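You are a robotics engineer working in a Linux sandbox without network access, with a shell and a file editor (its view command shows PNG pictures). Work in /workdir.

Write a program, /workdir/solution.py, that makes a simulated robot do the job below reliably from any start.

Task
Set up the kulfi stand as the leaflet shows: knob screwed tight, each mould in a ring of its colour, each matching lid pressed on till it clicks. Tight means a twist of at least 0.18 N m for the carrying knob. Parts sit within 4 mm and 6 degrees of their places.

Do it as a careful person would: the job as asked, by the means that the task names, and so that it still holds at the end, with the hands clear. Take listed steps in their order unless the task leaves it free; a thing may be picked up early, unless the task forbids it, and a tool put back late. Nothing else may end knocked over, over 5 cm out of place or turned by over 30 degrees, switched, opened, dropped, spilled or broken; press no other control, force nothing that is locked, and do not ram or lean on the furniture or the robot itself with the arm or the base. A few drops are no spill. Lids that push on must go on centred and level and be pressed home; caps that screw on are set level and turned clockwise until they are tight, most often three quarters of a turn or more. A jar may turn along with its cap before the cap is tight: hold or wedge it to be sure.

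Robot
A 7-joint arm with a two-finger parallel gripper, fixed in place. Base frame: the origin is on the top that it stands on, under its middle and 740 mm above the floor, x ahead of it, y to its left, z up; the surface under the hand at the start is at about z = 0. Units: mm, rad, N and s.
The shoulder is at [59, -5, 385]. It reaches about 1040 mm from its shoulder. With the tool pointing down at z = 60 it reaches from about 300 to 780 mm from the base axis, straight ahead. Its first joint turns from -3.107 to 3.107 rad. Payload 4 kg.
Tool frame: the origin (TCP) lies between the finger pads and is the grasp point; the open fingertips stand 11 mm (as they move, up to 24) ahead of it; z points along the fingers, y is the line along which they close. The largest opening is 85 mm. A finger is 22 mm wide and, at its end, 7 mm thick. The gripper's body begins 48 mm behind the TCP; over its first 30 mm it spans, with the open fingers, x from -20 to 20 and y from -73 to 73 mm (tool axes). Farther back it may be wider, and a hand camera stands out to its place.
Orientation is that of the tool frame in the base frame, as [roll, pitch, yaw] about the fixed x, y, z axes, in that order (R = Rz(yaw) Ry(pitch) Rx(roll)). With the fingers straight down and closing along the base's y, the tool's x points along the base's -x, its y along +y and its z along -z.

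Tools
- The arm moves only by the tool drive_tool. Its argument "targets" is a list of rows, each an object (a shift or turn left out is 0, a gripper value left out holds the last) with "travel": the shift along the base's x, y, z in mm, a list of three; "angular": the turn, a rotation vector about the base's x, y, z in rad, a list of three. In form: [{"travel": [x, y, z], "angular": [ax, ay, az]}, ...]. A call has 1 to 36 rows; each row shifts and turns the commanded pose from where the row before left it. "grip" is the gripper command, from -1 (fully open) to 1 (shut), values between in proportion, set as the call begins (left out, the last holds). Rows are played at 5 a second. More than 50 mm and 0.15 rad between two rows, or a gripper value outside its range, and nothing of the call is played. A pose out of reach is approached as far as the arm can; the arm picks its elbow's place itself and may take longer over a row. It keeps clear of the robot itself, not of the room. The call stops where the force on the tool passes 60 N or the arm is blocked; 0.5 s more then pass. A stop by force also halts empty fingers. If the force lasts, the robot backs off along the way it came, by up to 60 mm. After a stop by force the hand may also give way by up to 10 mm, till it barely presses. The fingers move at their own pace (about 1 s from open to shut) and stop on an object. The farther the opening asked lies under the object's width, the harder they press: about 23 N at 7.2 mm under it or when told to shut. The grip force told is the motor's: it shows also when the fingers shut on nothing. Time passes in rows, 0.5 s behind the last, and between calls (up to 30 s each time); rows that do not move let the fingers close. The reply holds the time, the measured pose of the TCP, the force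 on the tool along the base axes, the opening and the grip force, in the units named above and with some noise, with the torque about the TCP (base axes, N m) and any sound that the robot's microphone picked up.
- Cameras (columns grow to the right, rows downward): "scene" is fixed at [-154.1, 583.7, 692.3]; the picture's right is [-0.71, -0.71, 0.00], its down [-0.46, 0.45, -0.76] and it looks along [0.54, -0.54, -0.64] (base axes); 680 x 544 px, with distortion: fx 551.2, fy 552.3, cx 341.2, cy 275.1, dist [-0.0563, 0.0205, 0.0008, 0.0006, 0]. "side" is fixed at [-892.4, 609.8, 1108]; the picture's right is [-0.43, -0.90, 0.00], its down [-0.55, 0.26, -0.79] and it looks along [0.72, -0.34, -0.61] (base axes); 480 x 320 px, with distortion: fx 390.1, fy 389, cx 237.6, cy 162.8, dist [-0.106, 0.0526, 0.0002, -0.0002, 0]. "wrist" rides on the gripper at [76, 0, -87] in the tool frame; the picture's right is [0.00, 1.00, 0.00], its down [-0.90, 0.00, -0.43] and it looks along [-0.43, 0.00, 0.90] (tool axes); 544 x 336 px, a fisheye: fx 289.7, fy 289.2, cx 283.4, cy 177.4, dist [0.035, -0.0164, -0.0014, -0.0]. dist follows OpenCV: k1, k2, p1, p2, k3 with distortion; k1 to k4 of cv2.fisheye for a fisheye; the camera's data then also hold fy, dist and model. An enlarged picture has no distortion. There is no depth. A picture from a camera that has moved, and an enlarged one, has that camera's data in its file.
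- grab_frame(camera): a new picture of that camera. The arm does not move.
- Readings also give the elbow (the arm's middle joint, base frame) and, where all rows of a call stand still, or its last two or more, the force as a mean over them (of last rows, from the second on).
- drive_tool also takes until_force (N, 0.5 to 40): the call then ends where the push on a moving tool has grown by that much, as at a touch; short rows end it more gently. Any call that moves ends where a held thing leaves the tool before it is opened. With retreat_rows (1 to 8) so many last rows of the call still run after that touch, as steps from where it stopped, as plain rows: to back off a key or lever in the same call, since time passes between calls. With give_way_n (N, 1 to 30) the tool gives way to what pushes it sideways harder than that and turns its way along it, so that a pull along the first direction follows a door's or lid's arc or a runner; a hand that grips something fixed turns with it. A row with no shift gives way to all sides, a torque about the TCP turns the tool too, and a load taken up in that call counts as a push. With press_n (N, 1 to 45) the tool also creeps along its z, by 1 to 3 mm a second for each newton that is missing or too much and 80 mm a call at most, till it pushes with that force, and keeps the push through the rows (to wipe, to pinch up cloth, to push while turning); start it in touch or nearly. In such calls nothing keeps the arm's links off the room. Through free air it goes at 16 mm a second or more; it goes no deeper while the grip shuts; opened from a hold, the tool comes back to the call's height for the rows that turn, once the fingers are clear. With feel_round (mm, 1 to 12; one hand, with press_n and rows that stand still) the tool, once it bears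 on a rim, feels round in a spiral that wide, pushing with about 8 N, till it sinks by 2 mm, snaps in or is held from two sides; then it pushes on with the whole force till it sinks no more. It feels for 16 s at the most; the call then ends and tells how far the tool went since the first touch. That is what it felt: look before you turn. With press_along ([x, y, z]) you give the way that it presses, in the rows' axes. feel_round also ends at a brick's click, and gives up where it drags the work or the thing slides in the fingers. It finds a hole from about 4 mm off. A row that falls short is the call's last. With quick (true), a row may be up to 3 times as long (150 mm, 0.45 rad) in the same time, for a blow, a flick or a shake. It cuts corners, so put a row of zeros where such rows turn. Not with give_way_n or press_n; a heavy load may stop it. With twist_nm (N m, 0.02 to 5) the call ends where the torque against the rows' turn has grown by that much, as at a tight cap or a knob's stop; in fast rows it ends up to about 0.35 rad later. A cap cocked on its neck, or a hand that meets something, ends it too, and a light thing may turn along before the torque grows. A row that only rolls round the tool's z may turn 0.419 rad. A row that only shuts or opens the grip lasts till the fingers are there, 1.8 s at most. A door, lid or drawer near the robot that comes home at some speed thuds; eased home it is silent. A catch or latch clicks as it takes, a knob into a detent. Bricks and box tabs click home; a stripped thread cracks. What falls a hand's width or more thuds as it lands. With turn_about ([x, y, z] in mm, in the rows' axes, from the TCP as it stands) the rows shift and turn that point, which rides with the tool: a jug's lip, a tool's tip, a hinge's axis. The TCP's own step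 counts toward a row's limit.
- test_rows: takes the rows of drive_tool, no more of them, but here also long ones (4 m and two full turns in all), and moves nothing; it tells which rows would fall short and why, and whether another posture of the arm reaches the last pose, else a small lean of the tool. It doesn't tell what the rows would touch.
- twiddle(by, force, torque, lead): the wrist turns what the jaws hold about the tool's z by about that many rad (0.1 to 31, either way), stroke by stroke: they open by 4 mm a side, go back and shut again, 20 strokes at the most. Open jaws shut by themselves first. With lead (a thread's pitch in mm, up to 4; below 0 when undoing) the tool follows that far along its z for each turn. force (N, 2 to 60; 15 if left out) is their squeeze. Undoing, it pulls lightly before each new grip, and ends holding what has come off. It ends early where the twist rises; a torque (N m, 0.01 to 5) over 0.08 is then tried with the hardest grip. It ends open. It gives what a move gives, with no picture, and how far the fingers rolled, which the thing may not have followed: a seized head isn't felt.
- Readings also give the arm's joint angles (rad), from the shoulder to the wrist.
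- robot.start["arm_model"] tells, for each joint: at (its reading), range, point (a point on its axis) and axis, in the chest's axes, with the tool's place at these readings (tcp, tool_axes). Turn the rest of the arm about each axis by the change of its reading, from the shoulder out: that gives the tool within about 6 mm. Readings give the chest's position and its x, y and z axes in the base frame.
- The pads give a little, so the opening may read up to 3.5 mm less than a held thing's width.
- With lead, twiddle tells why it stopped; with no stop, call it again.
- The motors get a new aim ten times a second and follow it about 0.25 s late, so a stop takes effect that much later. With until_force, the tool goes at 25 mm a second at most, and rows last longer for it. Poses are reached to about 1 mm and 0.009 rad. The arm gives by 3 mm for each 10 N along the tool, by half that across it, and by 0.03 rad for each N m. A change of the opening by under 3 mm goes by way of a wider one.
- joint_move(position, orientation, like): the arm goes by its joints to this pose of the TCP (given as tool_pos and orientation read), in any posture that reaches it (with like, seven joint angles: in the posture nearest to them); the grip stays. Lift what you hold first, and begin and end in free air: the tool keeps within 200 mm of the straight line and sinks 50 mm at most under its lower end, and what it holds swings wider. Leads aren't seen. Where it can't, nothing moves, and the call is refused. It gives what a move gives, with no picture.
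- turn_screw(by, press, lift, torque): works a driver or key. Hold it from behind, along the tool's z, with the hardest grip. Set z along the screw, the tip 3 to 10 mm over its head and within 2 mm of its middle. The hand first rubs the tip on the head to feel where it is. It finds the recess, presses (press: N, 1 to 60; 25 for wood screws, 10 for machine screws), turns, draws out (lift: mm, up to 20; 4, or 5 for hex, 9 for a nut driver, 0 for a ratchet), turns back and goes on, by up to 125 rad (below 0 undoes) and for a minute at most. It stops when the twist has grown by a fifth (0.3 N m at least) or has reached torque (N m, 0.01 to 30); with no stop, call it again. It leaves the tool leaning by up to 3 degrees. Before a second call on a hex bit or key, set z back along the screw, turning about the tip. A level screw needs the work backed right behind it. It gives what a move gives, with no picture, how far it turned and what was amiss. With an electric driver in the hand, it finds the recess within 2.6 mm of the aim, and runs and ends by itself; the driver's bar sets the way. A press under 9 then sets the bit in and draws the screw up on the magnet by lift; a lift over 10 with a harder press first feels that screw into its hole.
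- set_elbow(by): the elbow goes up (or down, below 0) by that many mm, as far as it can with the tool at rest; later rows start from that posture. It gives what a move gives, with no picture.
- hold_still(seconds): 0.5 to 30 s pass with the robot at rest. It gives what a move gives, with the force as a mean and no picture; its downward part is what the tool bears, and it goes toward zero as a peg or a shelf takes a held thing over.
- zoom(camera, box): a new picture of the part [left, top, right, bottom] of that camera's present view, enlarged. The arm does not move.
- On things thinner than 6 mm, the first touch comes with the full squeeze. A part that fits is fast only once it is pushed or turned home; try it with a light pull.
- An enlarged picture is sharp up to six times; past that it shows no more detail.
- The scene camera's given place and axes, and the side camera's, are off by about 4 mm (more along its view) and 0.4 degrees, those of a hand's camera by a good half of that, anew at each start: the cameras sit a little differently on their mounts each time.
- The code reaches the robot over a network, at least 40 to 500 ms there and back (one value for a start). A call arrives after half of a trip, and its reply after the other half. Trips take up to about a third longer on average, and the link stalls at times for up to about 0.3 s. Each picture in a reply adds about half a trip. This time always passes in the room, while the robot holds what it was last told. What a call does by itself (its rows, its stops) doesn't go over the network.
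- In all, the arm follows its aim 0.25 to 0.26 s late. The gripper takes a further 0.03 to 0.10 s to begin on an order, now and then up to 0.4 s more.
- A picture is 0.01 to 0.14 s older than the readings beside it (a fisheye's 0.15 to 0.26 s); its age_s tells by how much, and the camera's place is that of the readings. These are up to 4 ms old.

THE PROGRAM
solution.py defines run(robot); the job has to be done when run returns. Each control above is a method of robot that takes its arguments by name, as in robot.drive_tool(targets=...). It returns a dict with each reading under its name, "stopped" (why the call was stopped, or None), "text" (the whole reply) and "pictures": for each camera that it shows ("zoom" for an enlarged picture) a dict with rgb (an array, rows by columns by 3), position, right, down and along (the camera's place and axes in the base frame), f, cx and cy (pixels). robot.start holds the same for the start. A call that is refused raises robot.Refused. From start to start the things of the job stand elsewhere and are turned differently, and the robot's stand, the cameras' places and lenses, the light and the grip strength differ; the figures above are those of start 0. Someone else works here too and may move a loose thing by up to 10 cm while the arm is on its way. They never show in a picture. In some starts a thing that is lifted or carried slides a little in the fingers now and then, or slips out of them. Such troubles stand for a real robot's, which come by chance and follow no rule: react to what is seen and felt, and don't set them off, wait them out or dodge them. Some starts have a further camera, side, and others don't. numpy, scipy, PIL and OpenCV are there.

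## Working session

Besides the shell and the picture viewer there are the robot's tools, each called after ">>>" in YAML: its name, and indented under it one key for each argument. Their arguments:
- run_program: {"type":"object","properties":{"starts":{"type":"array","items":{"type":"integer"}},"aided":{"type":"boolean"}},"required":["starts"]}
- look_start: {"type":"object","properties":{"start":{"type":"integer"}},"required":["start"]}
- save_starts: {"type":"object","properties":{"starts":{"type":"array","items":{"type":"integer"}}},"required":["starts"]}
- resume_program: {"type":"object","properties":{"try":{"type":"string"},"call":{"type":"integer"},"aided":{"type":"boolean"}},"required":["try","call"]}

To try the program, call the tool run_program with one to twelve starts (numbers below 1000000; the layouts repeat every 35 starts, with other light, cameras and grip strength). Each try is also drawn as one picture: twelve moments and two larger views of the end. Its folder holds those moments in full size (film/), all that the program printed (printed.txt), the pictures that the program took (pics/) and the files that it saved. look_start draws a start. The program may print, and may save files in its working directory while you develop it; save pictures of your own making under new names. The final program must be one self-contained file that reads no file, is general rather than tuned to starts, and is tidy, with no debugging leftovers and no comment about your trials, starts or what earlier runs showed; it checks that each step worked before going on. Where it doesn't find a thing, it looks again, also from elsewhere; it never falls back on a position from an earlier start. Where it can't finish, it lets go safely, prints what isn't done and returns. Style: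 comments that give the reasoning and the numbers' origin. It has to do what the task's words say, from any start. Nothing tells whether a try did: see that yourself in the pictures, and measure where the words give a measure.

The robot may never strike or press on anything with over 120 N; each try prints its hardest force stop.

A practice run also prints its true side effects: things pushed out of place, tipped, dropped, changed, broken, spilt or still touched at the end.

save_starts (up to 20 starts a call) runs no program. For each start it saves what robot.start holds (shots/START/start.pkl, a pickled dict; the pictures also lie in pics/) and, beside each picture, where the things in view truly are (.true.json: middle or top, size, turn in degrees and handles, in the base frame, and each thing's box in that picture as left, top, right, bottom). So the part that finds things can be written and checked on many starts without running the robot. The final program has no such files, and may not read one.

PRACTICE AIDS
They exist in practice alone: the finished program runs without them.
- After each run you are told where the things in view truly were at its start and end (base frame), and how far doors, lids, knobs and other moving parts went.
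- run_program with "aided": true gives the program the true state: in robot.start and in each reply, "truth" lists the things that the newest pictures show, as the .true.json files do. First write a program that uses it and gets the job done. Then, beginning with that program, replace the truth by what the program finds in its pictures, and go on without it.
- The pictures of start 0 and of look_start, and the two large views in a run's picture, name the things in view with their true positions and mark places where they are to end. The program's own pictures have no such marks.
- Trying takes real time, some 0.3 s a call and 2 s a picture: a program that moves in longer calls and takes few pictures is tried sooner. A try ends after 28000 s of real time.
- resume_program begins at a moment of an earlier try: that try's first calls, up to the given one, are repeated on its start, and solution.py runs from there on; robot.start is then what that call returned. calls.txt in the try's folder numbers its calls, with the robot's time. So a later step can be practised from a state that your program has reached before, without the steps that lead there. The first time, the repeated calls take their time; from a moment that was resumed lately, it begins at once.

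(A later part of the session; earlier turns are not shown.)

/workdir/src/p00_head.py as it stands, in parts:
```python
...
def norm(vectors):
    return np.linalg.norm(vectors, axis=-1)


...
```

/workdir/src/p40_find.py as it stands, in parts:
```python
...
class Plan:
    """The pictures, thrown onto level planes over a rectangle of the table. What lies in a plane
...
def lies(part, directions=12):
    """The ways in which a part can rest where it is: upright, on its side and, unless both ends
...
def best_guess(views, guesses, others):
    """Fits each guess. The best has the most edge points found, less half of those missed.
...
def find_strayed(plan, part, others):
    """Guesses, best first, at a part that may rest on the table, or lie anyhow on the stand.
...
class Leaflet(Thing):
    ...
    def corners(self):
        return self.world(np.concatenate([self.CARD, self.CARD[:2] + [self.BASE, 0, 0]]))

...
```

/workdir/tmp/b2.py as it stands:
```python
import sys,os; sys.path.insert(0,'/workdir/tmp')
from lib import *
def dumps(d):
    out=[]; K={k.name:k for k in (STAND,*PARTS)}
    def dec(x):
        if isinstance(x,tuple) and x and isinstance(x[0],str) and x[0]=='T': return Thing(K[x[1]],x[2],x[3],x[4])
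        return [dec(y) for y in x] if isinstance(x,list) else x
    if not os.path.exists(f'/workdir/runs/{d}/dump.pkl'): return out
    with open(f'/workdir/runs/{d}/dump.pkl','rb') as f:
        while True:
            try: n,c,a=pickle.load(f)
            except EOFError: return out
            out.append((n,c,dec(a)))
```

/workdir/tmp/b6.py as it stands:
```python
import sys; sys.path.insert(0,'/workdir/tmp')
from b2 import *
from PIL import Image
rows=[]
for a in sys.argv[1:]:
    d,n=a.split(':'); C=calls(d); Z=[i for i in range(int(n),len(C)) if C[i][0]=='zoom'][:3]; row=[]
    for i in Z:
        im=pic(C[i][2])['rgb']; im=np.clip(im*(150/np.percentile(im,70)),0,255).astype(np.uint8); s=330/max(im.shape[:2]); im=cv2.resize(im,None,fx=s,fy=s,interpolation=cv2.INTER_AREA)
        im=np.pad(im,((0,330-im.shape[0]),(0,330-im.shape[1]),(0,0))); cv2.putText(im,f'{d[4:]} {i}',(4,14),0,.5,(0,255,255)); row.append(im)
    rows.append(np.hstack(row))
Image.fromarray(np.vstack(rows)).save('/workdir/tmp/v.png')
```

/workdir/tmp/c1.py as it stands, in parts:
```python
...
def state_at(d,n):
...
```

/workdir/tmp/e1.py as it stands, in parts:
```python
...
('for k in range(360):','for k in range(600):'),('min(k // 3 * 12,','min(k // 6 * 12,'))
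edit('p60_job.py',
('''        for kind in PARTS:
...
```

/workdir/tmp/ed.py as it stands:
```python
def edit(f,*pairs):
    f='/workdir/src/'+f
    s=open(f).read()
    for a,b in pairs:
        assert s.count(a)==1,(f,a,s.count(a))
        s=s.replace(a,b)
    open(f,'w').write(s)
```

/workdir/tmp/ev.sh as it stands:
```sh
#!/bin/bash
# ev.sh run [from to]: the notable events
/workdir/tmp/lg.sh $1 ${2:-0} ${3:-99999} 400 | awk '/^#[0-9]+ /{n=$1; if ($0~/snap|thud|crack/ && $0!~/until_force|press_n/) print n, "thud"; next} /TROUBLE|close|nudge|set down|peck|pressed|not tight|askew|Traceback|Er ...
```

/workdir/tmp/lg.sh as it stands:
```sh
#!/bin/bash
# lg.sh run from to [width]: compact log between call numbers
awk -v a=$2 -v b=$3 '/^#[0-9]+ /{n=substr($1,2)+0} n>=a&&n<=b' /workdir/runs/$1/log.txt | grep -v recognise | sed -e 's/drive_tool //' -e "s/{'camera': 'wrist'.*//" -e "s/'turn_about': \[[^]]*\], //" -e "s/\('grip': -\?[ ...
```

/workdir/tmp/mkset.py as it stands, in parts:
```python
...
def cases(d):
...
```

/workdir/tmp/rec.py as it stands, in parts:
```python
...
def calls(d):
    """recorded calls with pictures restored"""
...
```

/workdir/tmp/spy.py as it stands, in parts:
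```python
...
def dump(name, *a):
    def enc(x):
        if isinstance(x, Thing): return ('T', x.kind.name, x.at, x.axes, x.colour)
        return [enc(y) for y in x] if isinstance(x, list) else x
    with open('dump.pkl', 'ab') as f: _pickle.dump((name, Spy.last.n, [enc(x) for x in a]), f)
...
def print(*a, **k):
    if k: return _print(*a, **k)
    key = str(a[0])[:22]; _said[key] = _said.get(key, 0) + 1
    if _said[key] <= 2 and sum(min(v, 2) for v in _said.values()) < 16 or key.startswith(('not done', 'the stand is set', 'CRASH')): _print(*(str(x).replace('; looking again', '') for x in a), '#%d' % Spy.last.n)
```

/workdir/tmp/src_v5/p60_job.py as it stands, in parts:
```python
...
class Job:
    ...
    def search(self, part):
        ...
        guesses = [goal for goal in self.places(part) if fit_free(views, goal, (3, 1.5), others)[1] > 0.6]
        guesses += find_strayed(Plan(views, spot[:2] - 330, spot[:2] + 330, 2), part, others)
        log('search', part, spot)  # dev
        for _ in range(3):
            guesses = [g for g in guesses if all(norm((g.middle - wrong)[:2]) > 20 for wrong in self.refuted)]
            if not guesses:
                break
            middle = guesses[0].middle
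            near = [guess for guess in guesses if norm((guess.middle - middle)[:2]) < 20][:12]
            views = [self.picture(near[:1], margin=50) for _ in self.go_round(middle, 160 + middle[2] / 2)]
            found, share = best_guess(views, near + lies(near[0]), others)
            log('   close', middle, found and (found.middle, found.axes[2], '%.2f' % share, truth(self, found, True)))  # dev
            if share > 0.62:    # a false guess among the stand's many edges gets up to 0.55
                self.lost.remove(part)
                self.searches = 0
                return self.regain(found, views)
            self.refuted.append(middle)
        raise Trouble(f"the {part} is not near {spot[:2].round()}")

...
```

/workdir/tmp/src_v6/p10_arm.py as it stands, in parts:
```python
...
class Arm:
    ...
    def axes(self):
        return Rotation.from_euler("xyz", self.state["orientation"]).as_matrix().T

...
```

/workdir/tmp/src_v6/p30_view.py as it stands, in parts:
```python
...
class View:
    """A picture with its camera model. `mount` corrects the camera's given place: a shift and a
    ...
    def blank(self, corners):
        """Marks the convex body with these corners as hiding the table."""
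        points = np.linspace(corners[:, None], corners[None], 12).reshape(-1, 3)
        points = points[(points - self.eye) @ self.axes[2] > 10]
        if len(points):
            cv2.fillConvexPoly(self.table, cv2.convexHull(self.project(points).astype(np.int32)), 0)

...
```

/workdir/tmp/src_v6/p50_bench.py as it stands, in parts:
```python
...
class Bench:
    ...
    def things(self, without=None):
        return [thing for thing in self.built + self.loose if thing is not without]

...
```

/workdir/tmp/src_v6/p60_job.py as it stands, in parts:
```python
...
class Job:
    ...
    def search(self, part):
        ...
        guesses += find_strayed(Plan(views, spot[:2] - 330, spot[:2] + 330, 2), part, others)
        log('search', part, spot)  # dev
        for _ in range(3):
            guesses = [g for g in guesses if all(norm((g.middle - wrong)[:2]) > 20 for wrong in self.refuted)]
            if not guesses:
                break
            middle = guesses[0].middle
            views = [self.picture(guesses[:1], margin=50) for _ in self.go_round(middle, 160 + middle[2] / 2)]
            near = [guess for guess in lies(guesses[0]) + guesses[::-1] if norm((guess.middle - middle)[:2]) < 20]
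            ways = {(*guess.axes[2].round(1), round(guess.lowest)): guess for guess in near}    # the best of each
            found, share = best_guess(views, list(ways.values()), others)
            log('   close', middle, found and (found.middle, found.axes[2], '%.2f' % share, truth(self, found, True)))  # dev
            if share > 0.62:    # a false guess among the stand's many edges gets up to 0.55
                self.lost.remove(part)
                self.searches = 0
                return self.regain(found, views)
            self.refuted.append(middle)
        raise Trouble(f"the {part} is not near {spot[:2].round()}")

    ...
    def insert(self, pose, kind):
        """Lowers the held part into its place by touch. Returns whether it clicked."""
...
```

```bash
cd /workdir/tmp; python3 b6.py 033_start12:191 033_start7:182 033_start3:362 033_start20:277; cd ..; sh tmp/ev.sh 033_start12 191 260 | cut -c1-220 | head -30
```

```text
#198 close [439.48 318. 89. ] ([429.46, 314.65, 88.13]), [0.28, 0.12, 0.95]), 0.82, ([-0.5, 0.7, 0.1], {centre: [430.0, 314.0, 88.0], tilt: 17, 
#241 ! INJECTED DROP of yellow mould at [635.8, 311.3, 159.6]
#255 close [693.2 370. 16.44] ([690.95, 370.08, 17.83]), [0.72, 0.69, 0.09]), 0.79, ([-0.1, 0.1, 0.8], {centre: [691.0, 370.0, 17.0], tilt: 85, 
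#256 pick yellow mould [662.18 342. 12.94] merit -93. [715. 396. 35. 0. 0. -0. ]
```

View /workdir/tmp/v.png

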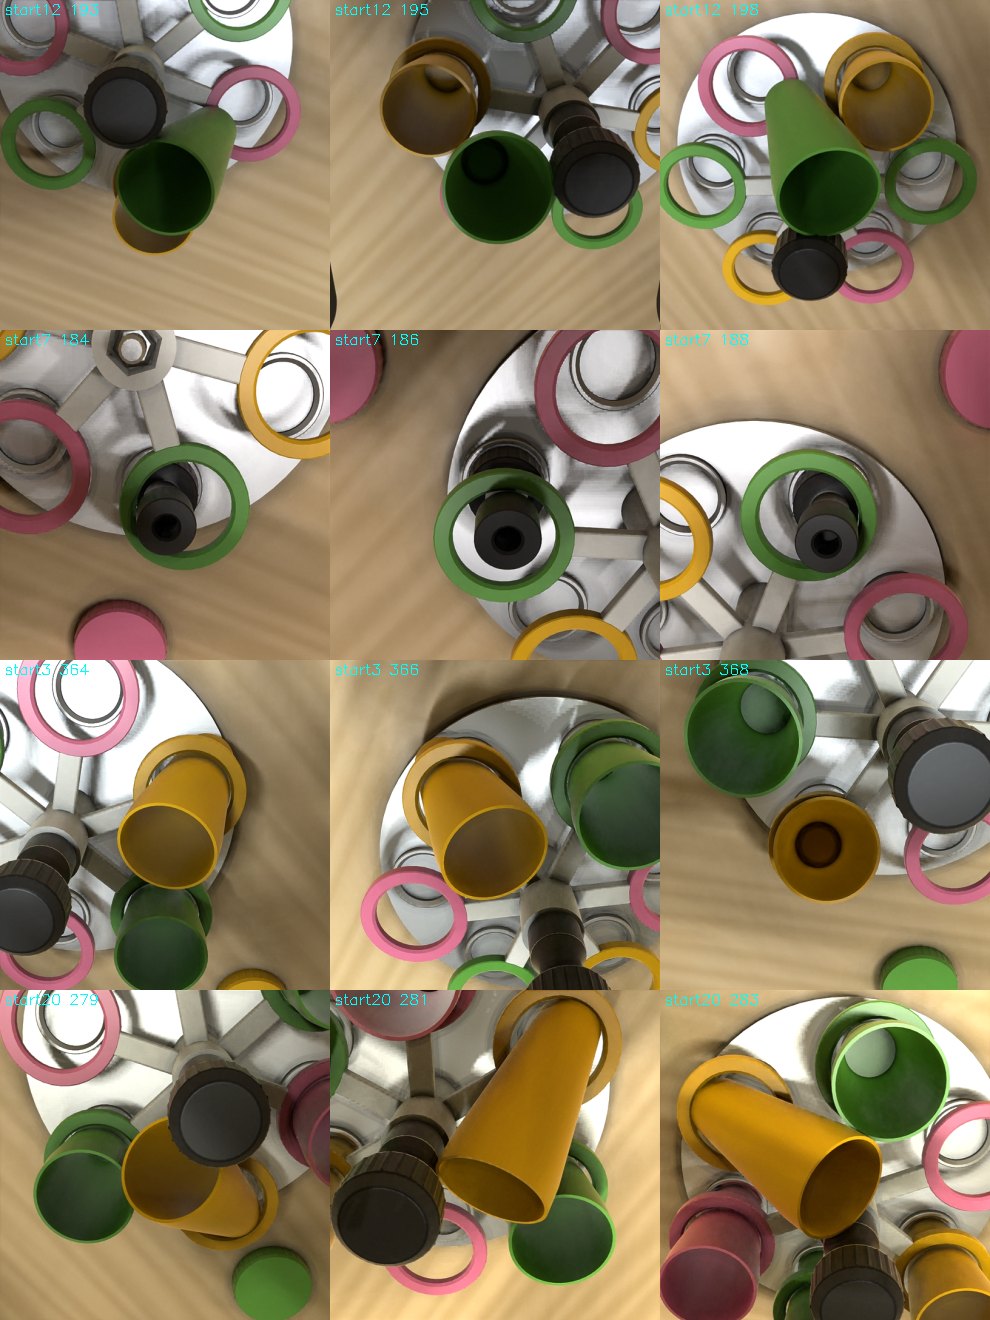

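```bash
cd /workdir; grep -nE "^(pick|nudge|TROUBLE|search|place|set down|   close|   done)" runs/033_start12/log.txt | sed -n 22,62p | cut -c1-190
```

```text
392:   done green mould clicked False truth ([-0.8, 0.8, -0.3], {'centre': [435.0, 241.0, 47.0], 'yaw': 155.0, 'tilt': 0, 'foot_top_z': [7.0, 87.0]})
394:pick yellow mould [776.43 385.32   0.  ] merit 8.9 [774.73 383.24  84.15   0.89   0.36   0.  ]
406:place yellow mould [495.77 241.8    7.  ] merit 13.0 [497.14 239.33  91.1    2.08   0.36   0.  ]
412:TROUBLE INJECTED DROP of yellow mould at [635.8, 311.3, 159.6]
423:search yellow mould [637.2  330.69  99.06]
431:   close [693.2  370.69  16.44] (array([690.95, 370.08,  17.83]), array([0.72, 0.69, 0.09]), '0.79', ([-0.1, 0.1, 0.8], {'centre': [691.0, 370.0, 17.0], 'yaw': 137.0, 'tilt': 85, 'foot_t
433:pick yellow mould [662.18 342.54  12.94] merit -93.4 [715.34 396.5   35.93   0.78   0.12  -0.3 ]
439:place None None merit -inf None
440:set down yellow mould 0.0 6 [540.69 125.4    0.  ] -53.07474454118373 [528.59 113.47  84.33   0.78   1.61   0.  ]
457:search yellow mould [541.1  127.04   0.37]
465:   close [539.1  129.04  40.  ] (array([538.19, 128.59,  40.09]), array([-0.,  0.,  1.]), '0.83', ([0.2, 0.6, 0.1], {'centre': [538.0, 128.0, 40.0], 'yaw': -178.0, 'tilt': 0, 'foot_top_z
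467:pick yellow mould [538.12 128.65   0.  ] merit 27.4 [538.12 128.65  84.64   2.23   0.     0.  ]
484:place yellow mould [495.85 241.12   7.  ] merit 18.8 [495.52 241.31  90.8    2.6   -0.01   0.  ]
489:TROUBLE INJECTED DROP of yellow mould at [532.3, 141.3, 112.2]
500:search yellow mould [533.38 141.1   96.  ]
508:   close [533.38 141.1   40.  ] (array([533.25, 141.14,  39.72]), array([-0.,  0.,  1.]), '0.83', ([-0.7, 0.1, -0.3], {'centre': [534.0, 141.0, 40.0], 'yaw': -177.0, 'tilt': 0, 'foot_top
510:pick yellow mould [533.15 141.25   0.  ] merit 27.1 [533.15 141.25  84.64   2.12   0.     0.  ]
527:place yellow mould [495.75 241.44   7.  ] merit 18.7 [495.86 241.24  92.2   -1.06  -0.     0.  ]
545:   done yellow mould clicked False truth ([-1.5, 1.3, 0.1], {'centre': [497.0, 240.0, 47.0], 'yaw': 0.0, 'tilt': 0, 'foot_top_z': [7.0, 87.0]})
547:pick pink mould [677.67 577.85   0.  ] merit 1.2 [676.21 574.64  83.78   1.14   0.48   0.  ]
557:place pink mould [402.37 295.76   7.  ] merit 7.8 [399.2  293.67  90.3    0.58   0.48   0.  ]
573:   done pink mould clicked False truth ([-1.1, 0.5, -0.2], {'centre': [404.0, 295.0, 47.0], 'yaw': 60.0, 'tilt': 0, 'foot_top_z': [7.0, 87.0]})
575:pick green mould [418.35 309.94  49.99] merit -inf None
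576:nudge green mould [429.46 314.65  88.13] None
577:TROUBLE there is no room to grip the green mould
588:search green mould [418.35 309.94  49.99]
596:   close [442.35 321.94  89.  ] (array([436.5 , 316.57,  87.27]), array([0.13, 0.12, 0.98]), '0.82', ([-0.5, 0.6, 0.3], {'centre': [437.0, 316.0, 87.0], 'yaw': 169.0, 'tilt': 11, 'foot_t
598:pick green mould [431.12 311.64  47.94] merit -inf None
599:nudge green mould [436.5  316.57  87.27] None
600:TROUBLE there is no room to grip the green mould
611:search green mould [431.12 311.64  47.94]
619:   close [441.12 321.64  89.  ] (array([436.39, 316.51,  87.28]), array([0.14, 0.12, 0.98]), '0.82', ([-0.6, 0.5, 0.3], {'centre': [437.0, 316.0, 87.0], 'yaw': 169.0, 'tilt': 11, 'foot_t
621:pick green mould [430.96 311.6   47.95] merit -inf None
622:nudge green mould [436.39 316.51  87.28] None
623:TROUBLE there is no room to grip the green mould
634:search green mould [430.96 311.6   47.95]
642:   close [440.96 321.6   89.  ] (array([436.34, 316.44,  87.37]), array([0.14, 0.12, 0.98]), '0.83', ([-0.7, 0.4, 0.4], {'centre': [437.0, 316.0, 87.0], 'yaw': 169.0, 'tilt': 11, 'foot_t
644:pick green mould [430.87 311.55  48.05] merit -inf None
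645:nudge green mould [436.34 316.44  87.37] None
646:TROUBLE there is no room to grip the green mould
657:search green mould [430.87 311.55  48.05]
```

```bash
cd /workdir/tmp; python3 - <<'EOF'
from ed import edit
edit('p60_job.py',("""            near = [guess for guess in lies(guesses[0]) + guesses[::-1] if norm((guess.middle - middle)[:2]) < 20]
            ways = {(*guess.axes[2].round(1), round(guess.lowest)): guess for guess in near}    # the best of each
            found, share = best_guess(views, list(ways.values()), others)
""","""            near = [guess for guess in guesses if norm((guess.middle - middle)[:2]) < 20]
            found, share = best_guess(views, near[:20] + lies(near[0]), others)
"""))
EOF
cat > c2.py <<'EOF'
# wide stage, then the close stage on the close pictures that were really taken near the truth
import sys; sys.path.insert(0,'/workdir/tmp')
from c1 import *
from mkset import cases
def view_at(d,C,n,s):
    st=next(C[k][2] for k in range(n,-1,-1) if 'tool_pos' in C[k][2]); p=pic(C[n][2])
    v=View(p,s['mount'],(np.array(st['tool_pos']),Rotation.from_euler('xyz',st['orientation']).as_matrix().T,st['opening'])); v.blank(s['bench'].leaflet.corners()); v.rgb=p['rgb']; return v
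if __name__=='__main__':
  for a in sys.argv[1:]:
    d,n=a.split(':'); n=int(n); C=calls(d); s=state_at(d,n); part=s['part']; others=s['bench'].things(); cs=cases(d); c=[c for c in cs if c['n']==n][0]
    spot={c_:a_ for _,c_,a_ in dumps(d)}[n][1]
    t=min(c['truth'],key=lambda t:norm(t['centre']-spot))
    G=find_strayed(Plan([view_at(d,C,k,s) for k in c['wide']],spot[:2]-330,spot[:2]+330,2),part,others)
    cl=sorted(((norm((m-t['centre'])[:2]),z) for c_ in cs if c_['n']>=n and any(norm(np.array(u['centre'])-t['centre'])<3 for u in c_['truth']) for z,m in c_['close']),key=lambda x:x[0])
    tops=[g for k,g in enumerate(G) if all(norm((g.middle-h.middle)[:2])>20 for h in G[:k])]
    k=int(np.argmin([norm((g.middle-t['centre'])[:2]) for g in tops])); near=[g for g in G if norm((g.middle-tops[k].middle)[:2])<20]
    t0=time.time(); f,sh=best_guess([view_at(d,C,z,s) for z in cl[0][1]],near[:20]+lies(near[0]),others)
    print(a,str(part),t['centre'],t['tilt'],'rank',k,'close off %.0f'%cl[0][0],'->',f and ((f.middle-t['centre']).round(1),f.axes[2].round(2),'%.0f'%np.degrees(np.arccos(f.axes[2,2]))),'%.2f %.0fs'%(sh,time.time()-t0),flush=True)
    if f: pickle.dump((f.at,f.axes),open(f'/workdir/tmp/found_{d}_{n}.pkl','wb'))
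EOF
ulimit -v 3400000; OMP_NUM_THREADS=1 timeout 500 python3 c2.py 033_start31:346 033_start20:277 033_start20:297 033_start12:191 033_start12:352 033_start7:182 033_start3:532 033_start3:194 033_start7:96 031_start5:396 033_start31:60 2>&1 | cut -c1-220
```

```text
033_start31:346 green mould [494.0, -43.0, 80.0] 43 rank 0 close off 2 -> (array([ 0.6, -0.4,  0.6]), array([ 0.09, -0.67,  0.74]), '43') 0.77 6s
033_start20:277 yellow mould [498.0, -132.0, 69.0] 43 rank 0 close off 2 -> (array([-0.9,  0.1,  0.5]), array([-0.45,  0.52,  0.73]), '43') 0.80 5s
033_start20:297 yellow mould [498.0, -132.0, 69.0] 43 rank 0 close off 2 -> (array([-0.9, -0.1,  0.4]), array([-0.45,  0.52,  0.73]), '43') 0.80 5s
033_start12:191 green mould [430.0, 314.0, 88.0] 17 rank 0 close off 11 -> (array([-0.5,  0.7,  0.1]), array([0.28, 0.12, 0.95]), '18') 0.81 5s
033_start12:352 green mould [437.0, 316.0, 87.0] 11 rank 0 close off 5 -> (array([-0.7,  0.5,  0.4]), array([0.14, 0.12, 0.98]), '11') 0.85 5s
033_start7:182 black knob [447.0, -25.0, 36.0] 178 rank 0 close off 2 -> (array([-0.2,  0.4,  0.2]), array([ 0.05, -0.01, -1.  ]), '177') 0.74 4s
033_start3:532 pink lid [329.0, -139.0, 72.0] 107 rank 0 close off 0 -> (array([-0.8, -0.5,  0.5]), array([ 0.07,  0.94, -0.33]), '109') 0.73 6s
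033_start3:194 green mould [370.0, -278.0, 17.0] 85 rank 0 close off 2 -> (array([-1.1, -0. ,  0.7]), array([-0.01, -1.  ,  0.09]), '85') 0.78 4s
033_start7:96 black knob [264.0, -154.0, 14.0] 84 rank 0 close off 2 -> (array([ 0.3,  0.3, -0.4]), array([-0.62,  0.77,  0.12]), '83') 0.78 3s
031_start5:396 yellow lid [360.0, -95.0, 7.0] 180 rank 0 close off 4 -> (array([ 2.7, -1.6, -1.2]), array([-0.02, -0.09, -1.  ]), '175') 0.64 5s
033_start31:60 white spacer [649.0, -84.0, 18.0] 0 rank 0 close off 1 -> (array([ 0.5, -0.6,  0.1]), array([-0.01,  0.01,  1.  ]), '1') 0.86 3s
```

```bash
cd /workdir; grep -n "near\[:20\]" src/p60_job.py; rm -rf tmp/src_v7; cp -r src tmp/src_v7; ./build.sh dev; df -h /workdir | tail -1; du -sh runs; ls runs | sed 's/_start/ /' | awk '$1>="026"{a[$2]=a[$2]" "$1} END{for(k in a) print k":"a[k]}' | sort -n | tr '\n' ';'
```

```text
293:            found, share = best_guess(views, near[:20] + lies(near[0]), others)
1985 solution.py
/dev/vda        252G  3.9G   78G   5% /
2.4G	runs
0: 031;1: 027;2: 030 032;3: 030 033;4: 027 028 029;5: 026 031 032;6: 027 028;7: 027 033;9: 027 028 029 032;10: 026 027;11: 027;12: 030 033;14: 031;15: 027 028 029;17: 029;18: 029;19: 029 031 033;20: 029 033;21: 029;23: 030;24: 030;25: 030;26: 030 032;27: 031;28: 030 031;29: 030;30: 030;31: 030 033;33: 030;
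```

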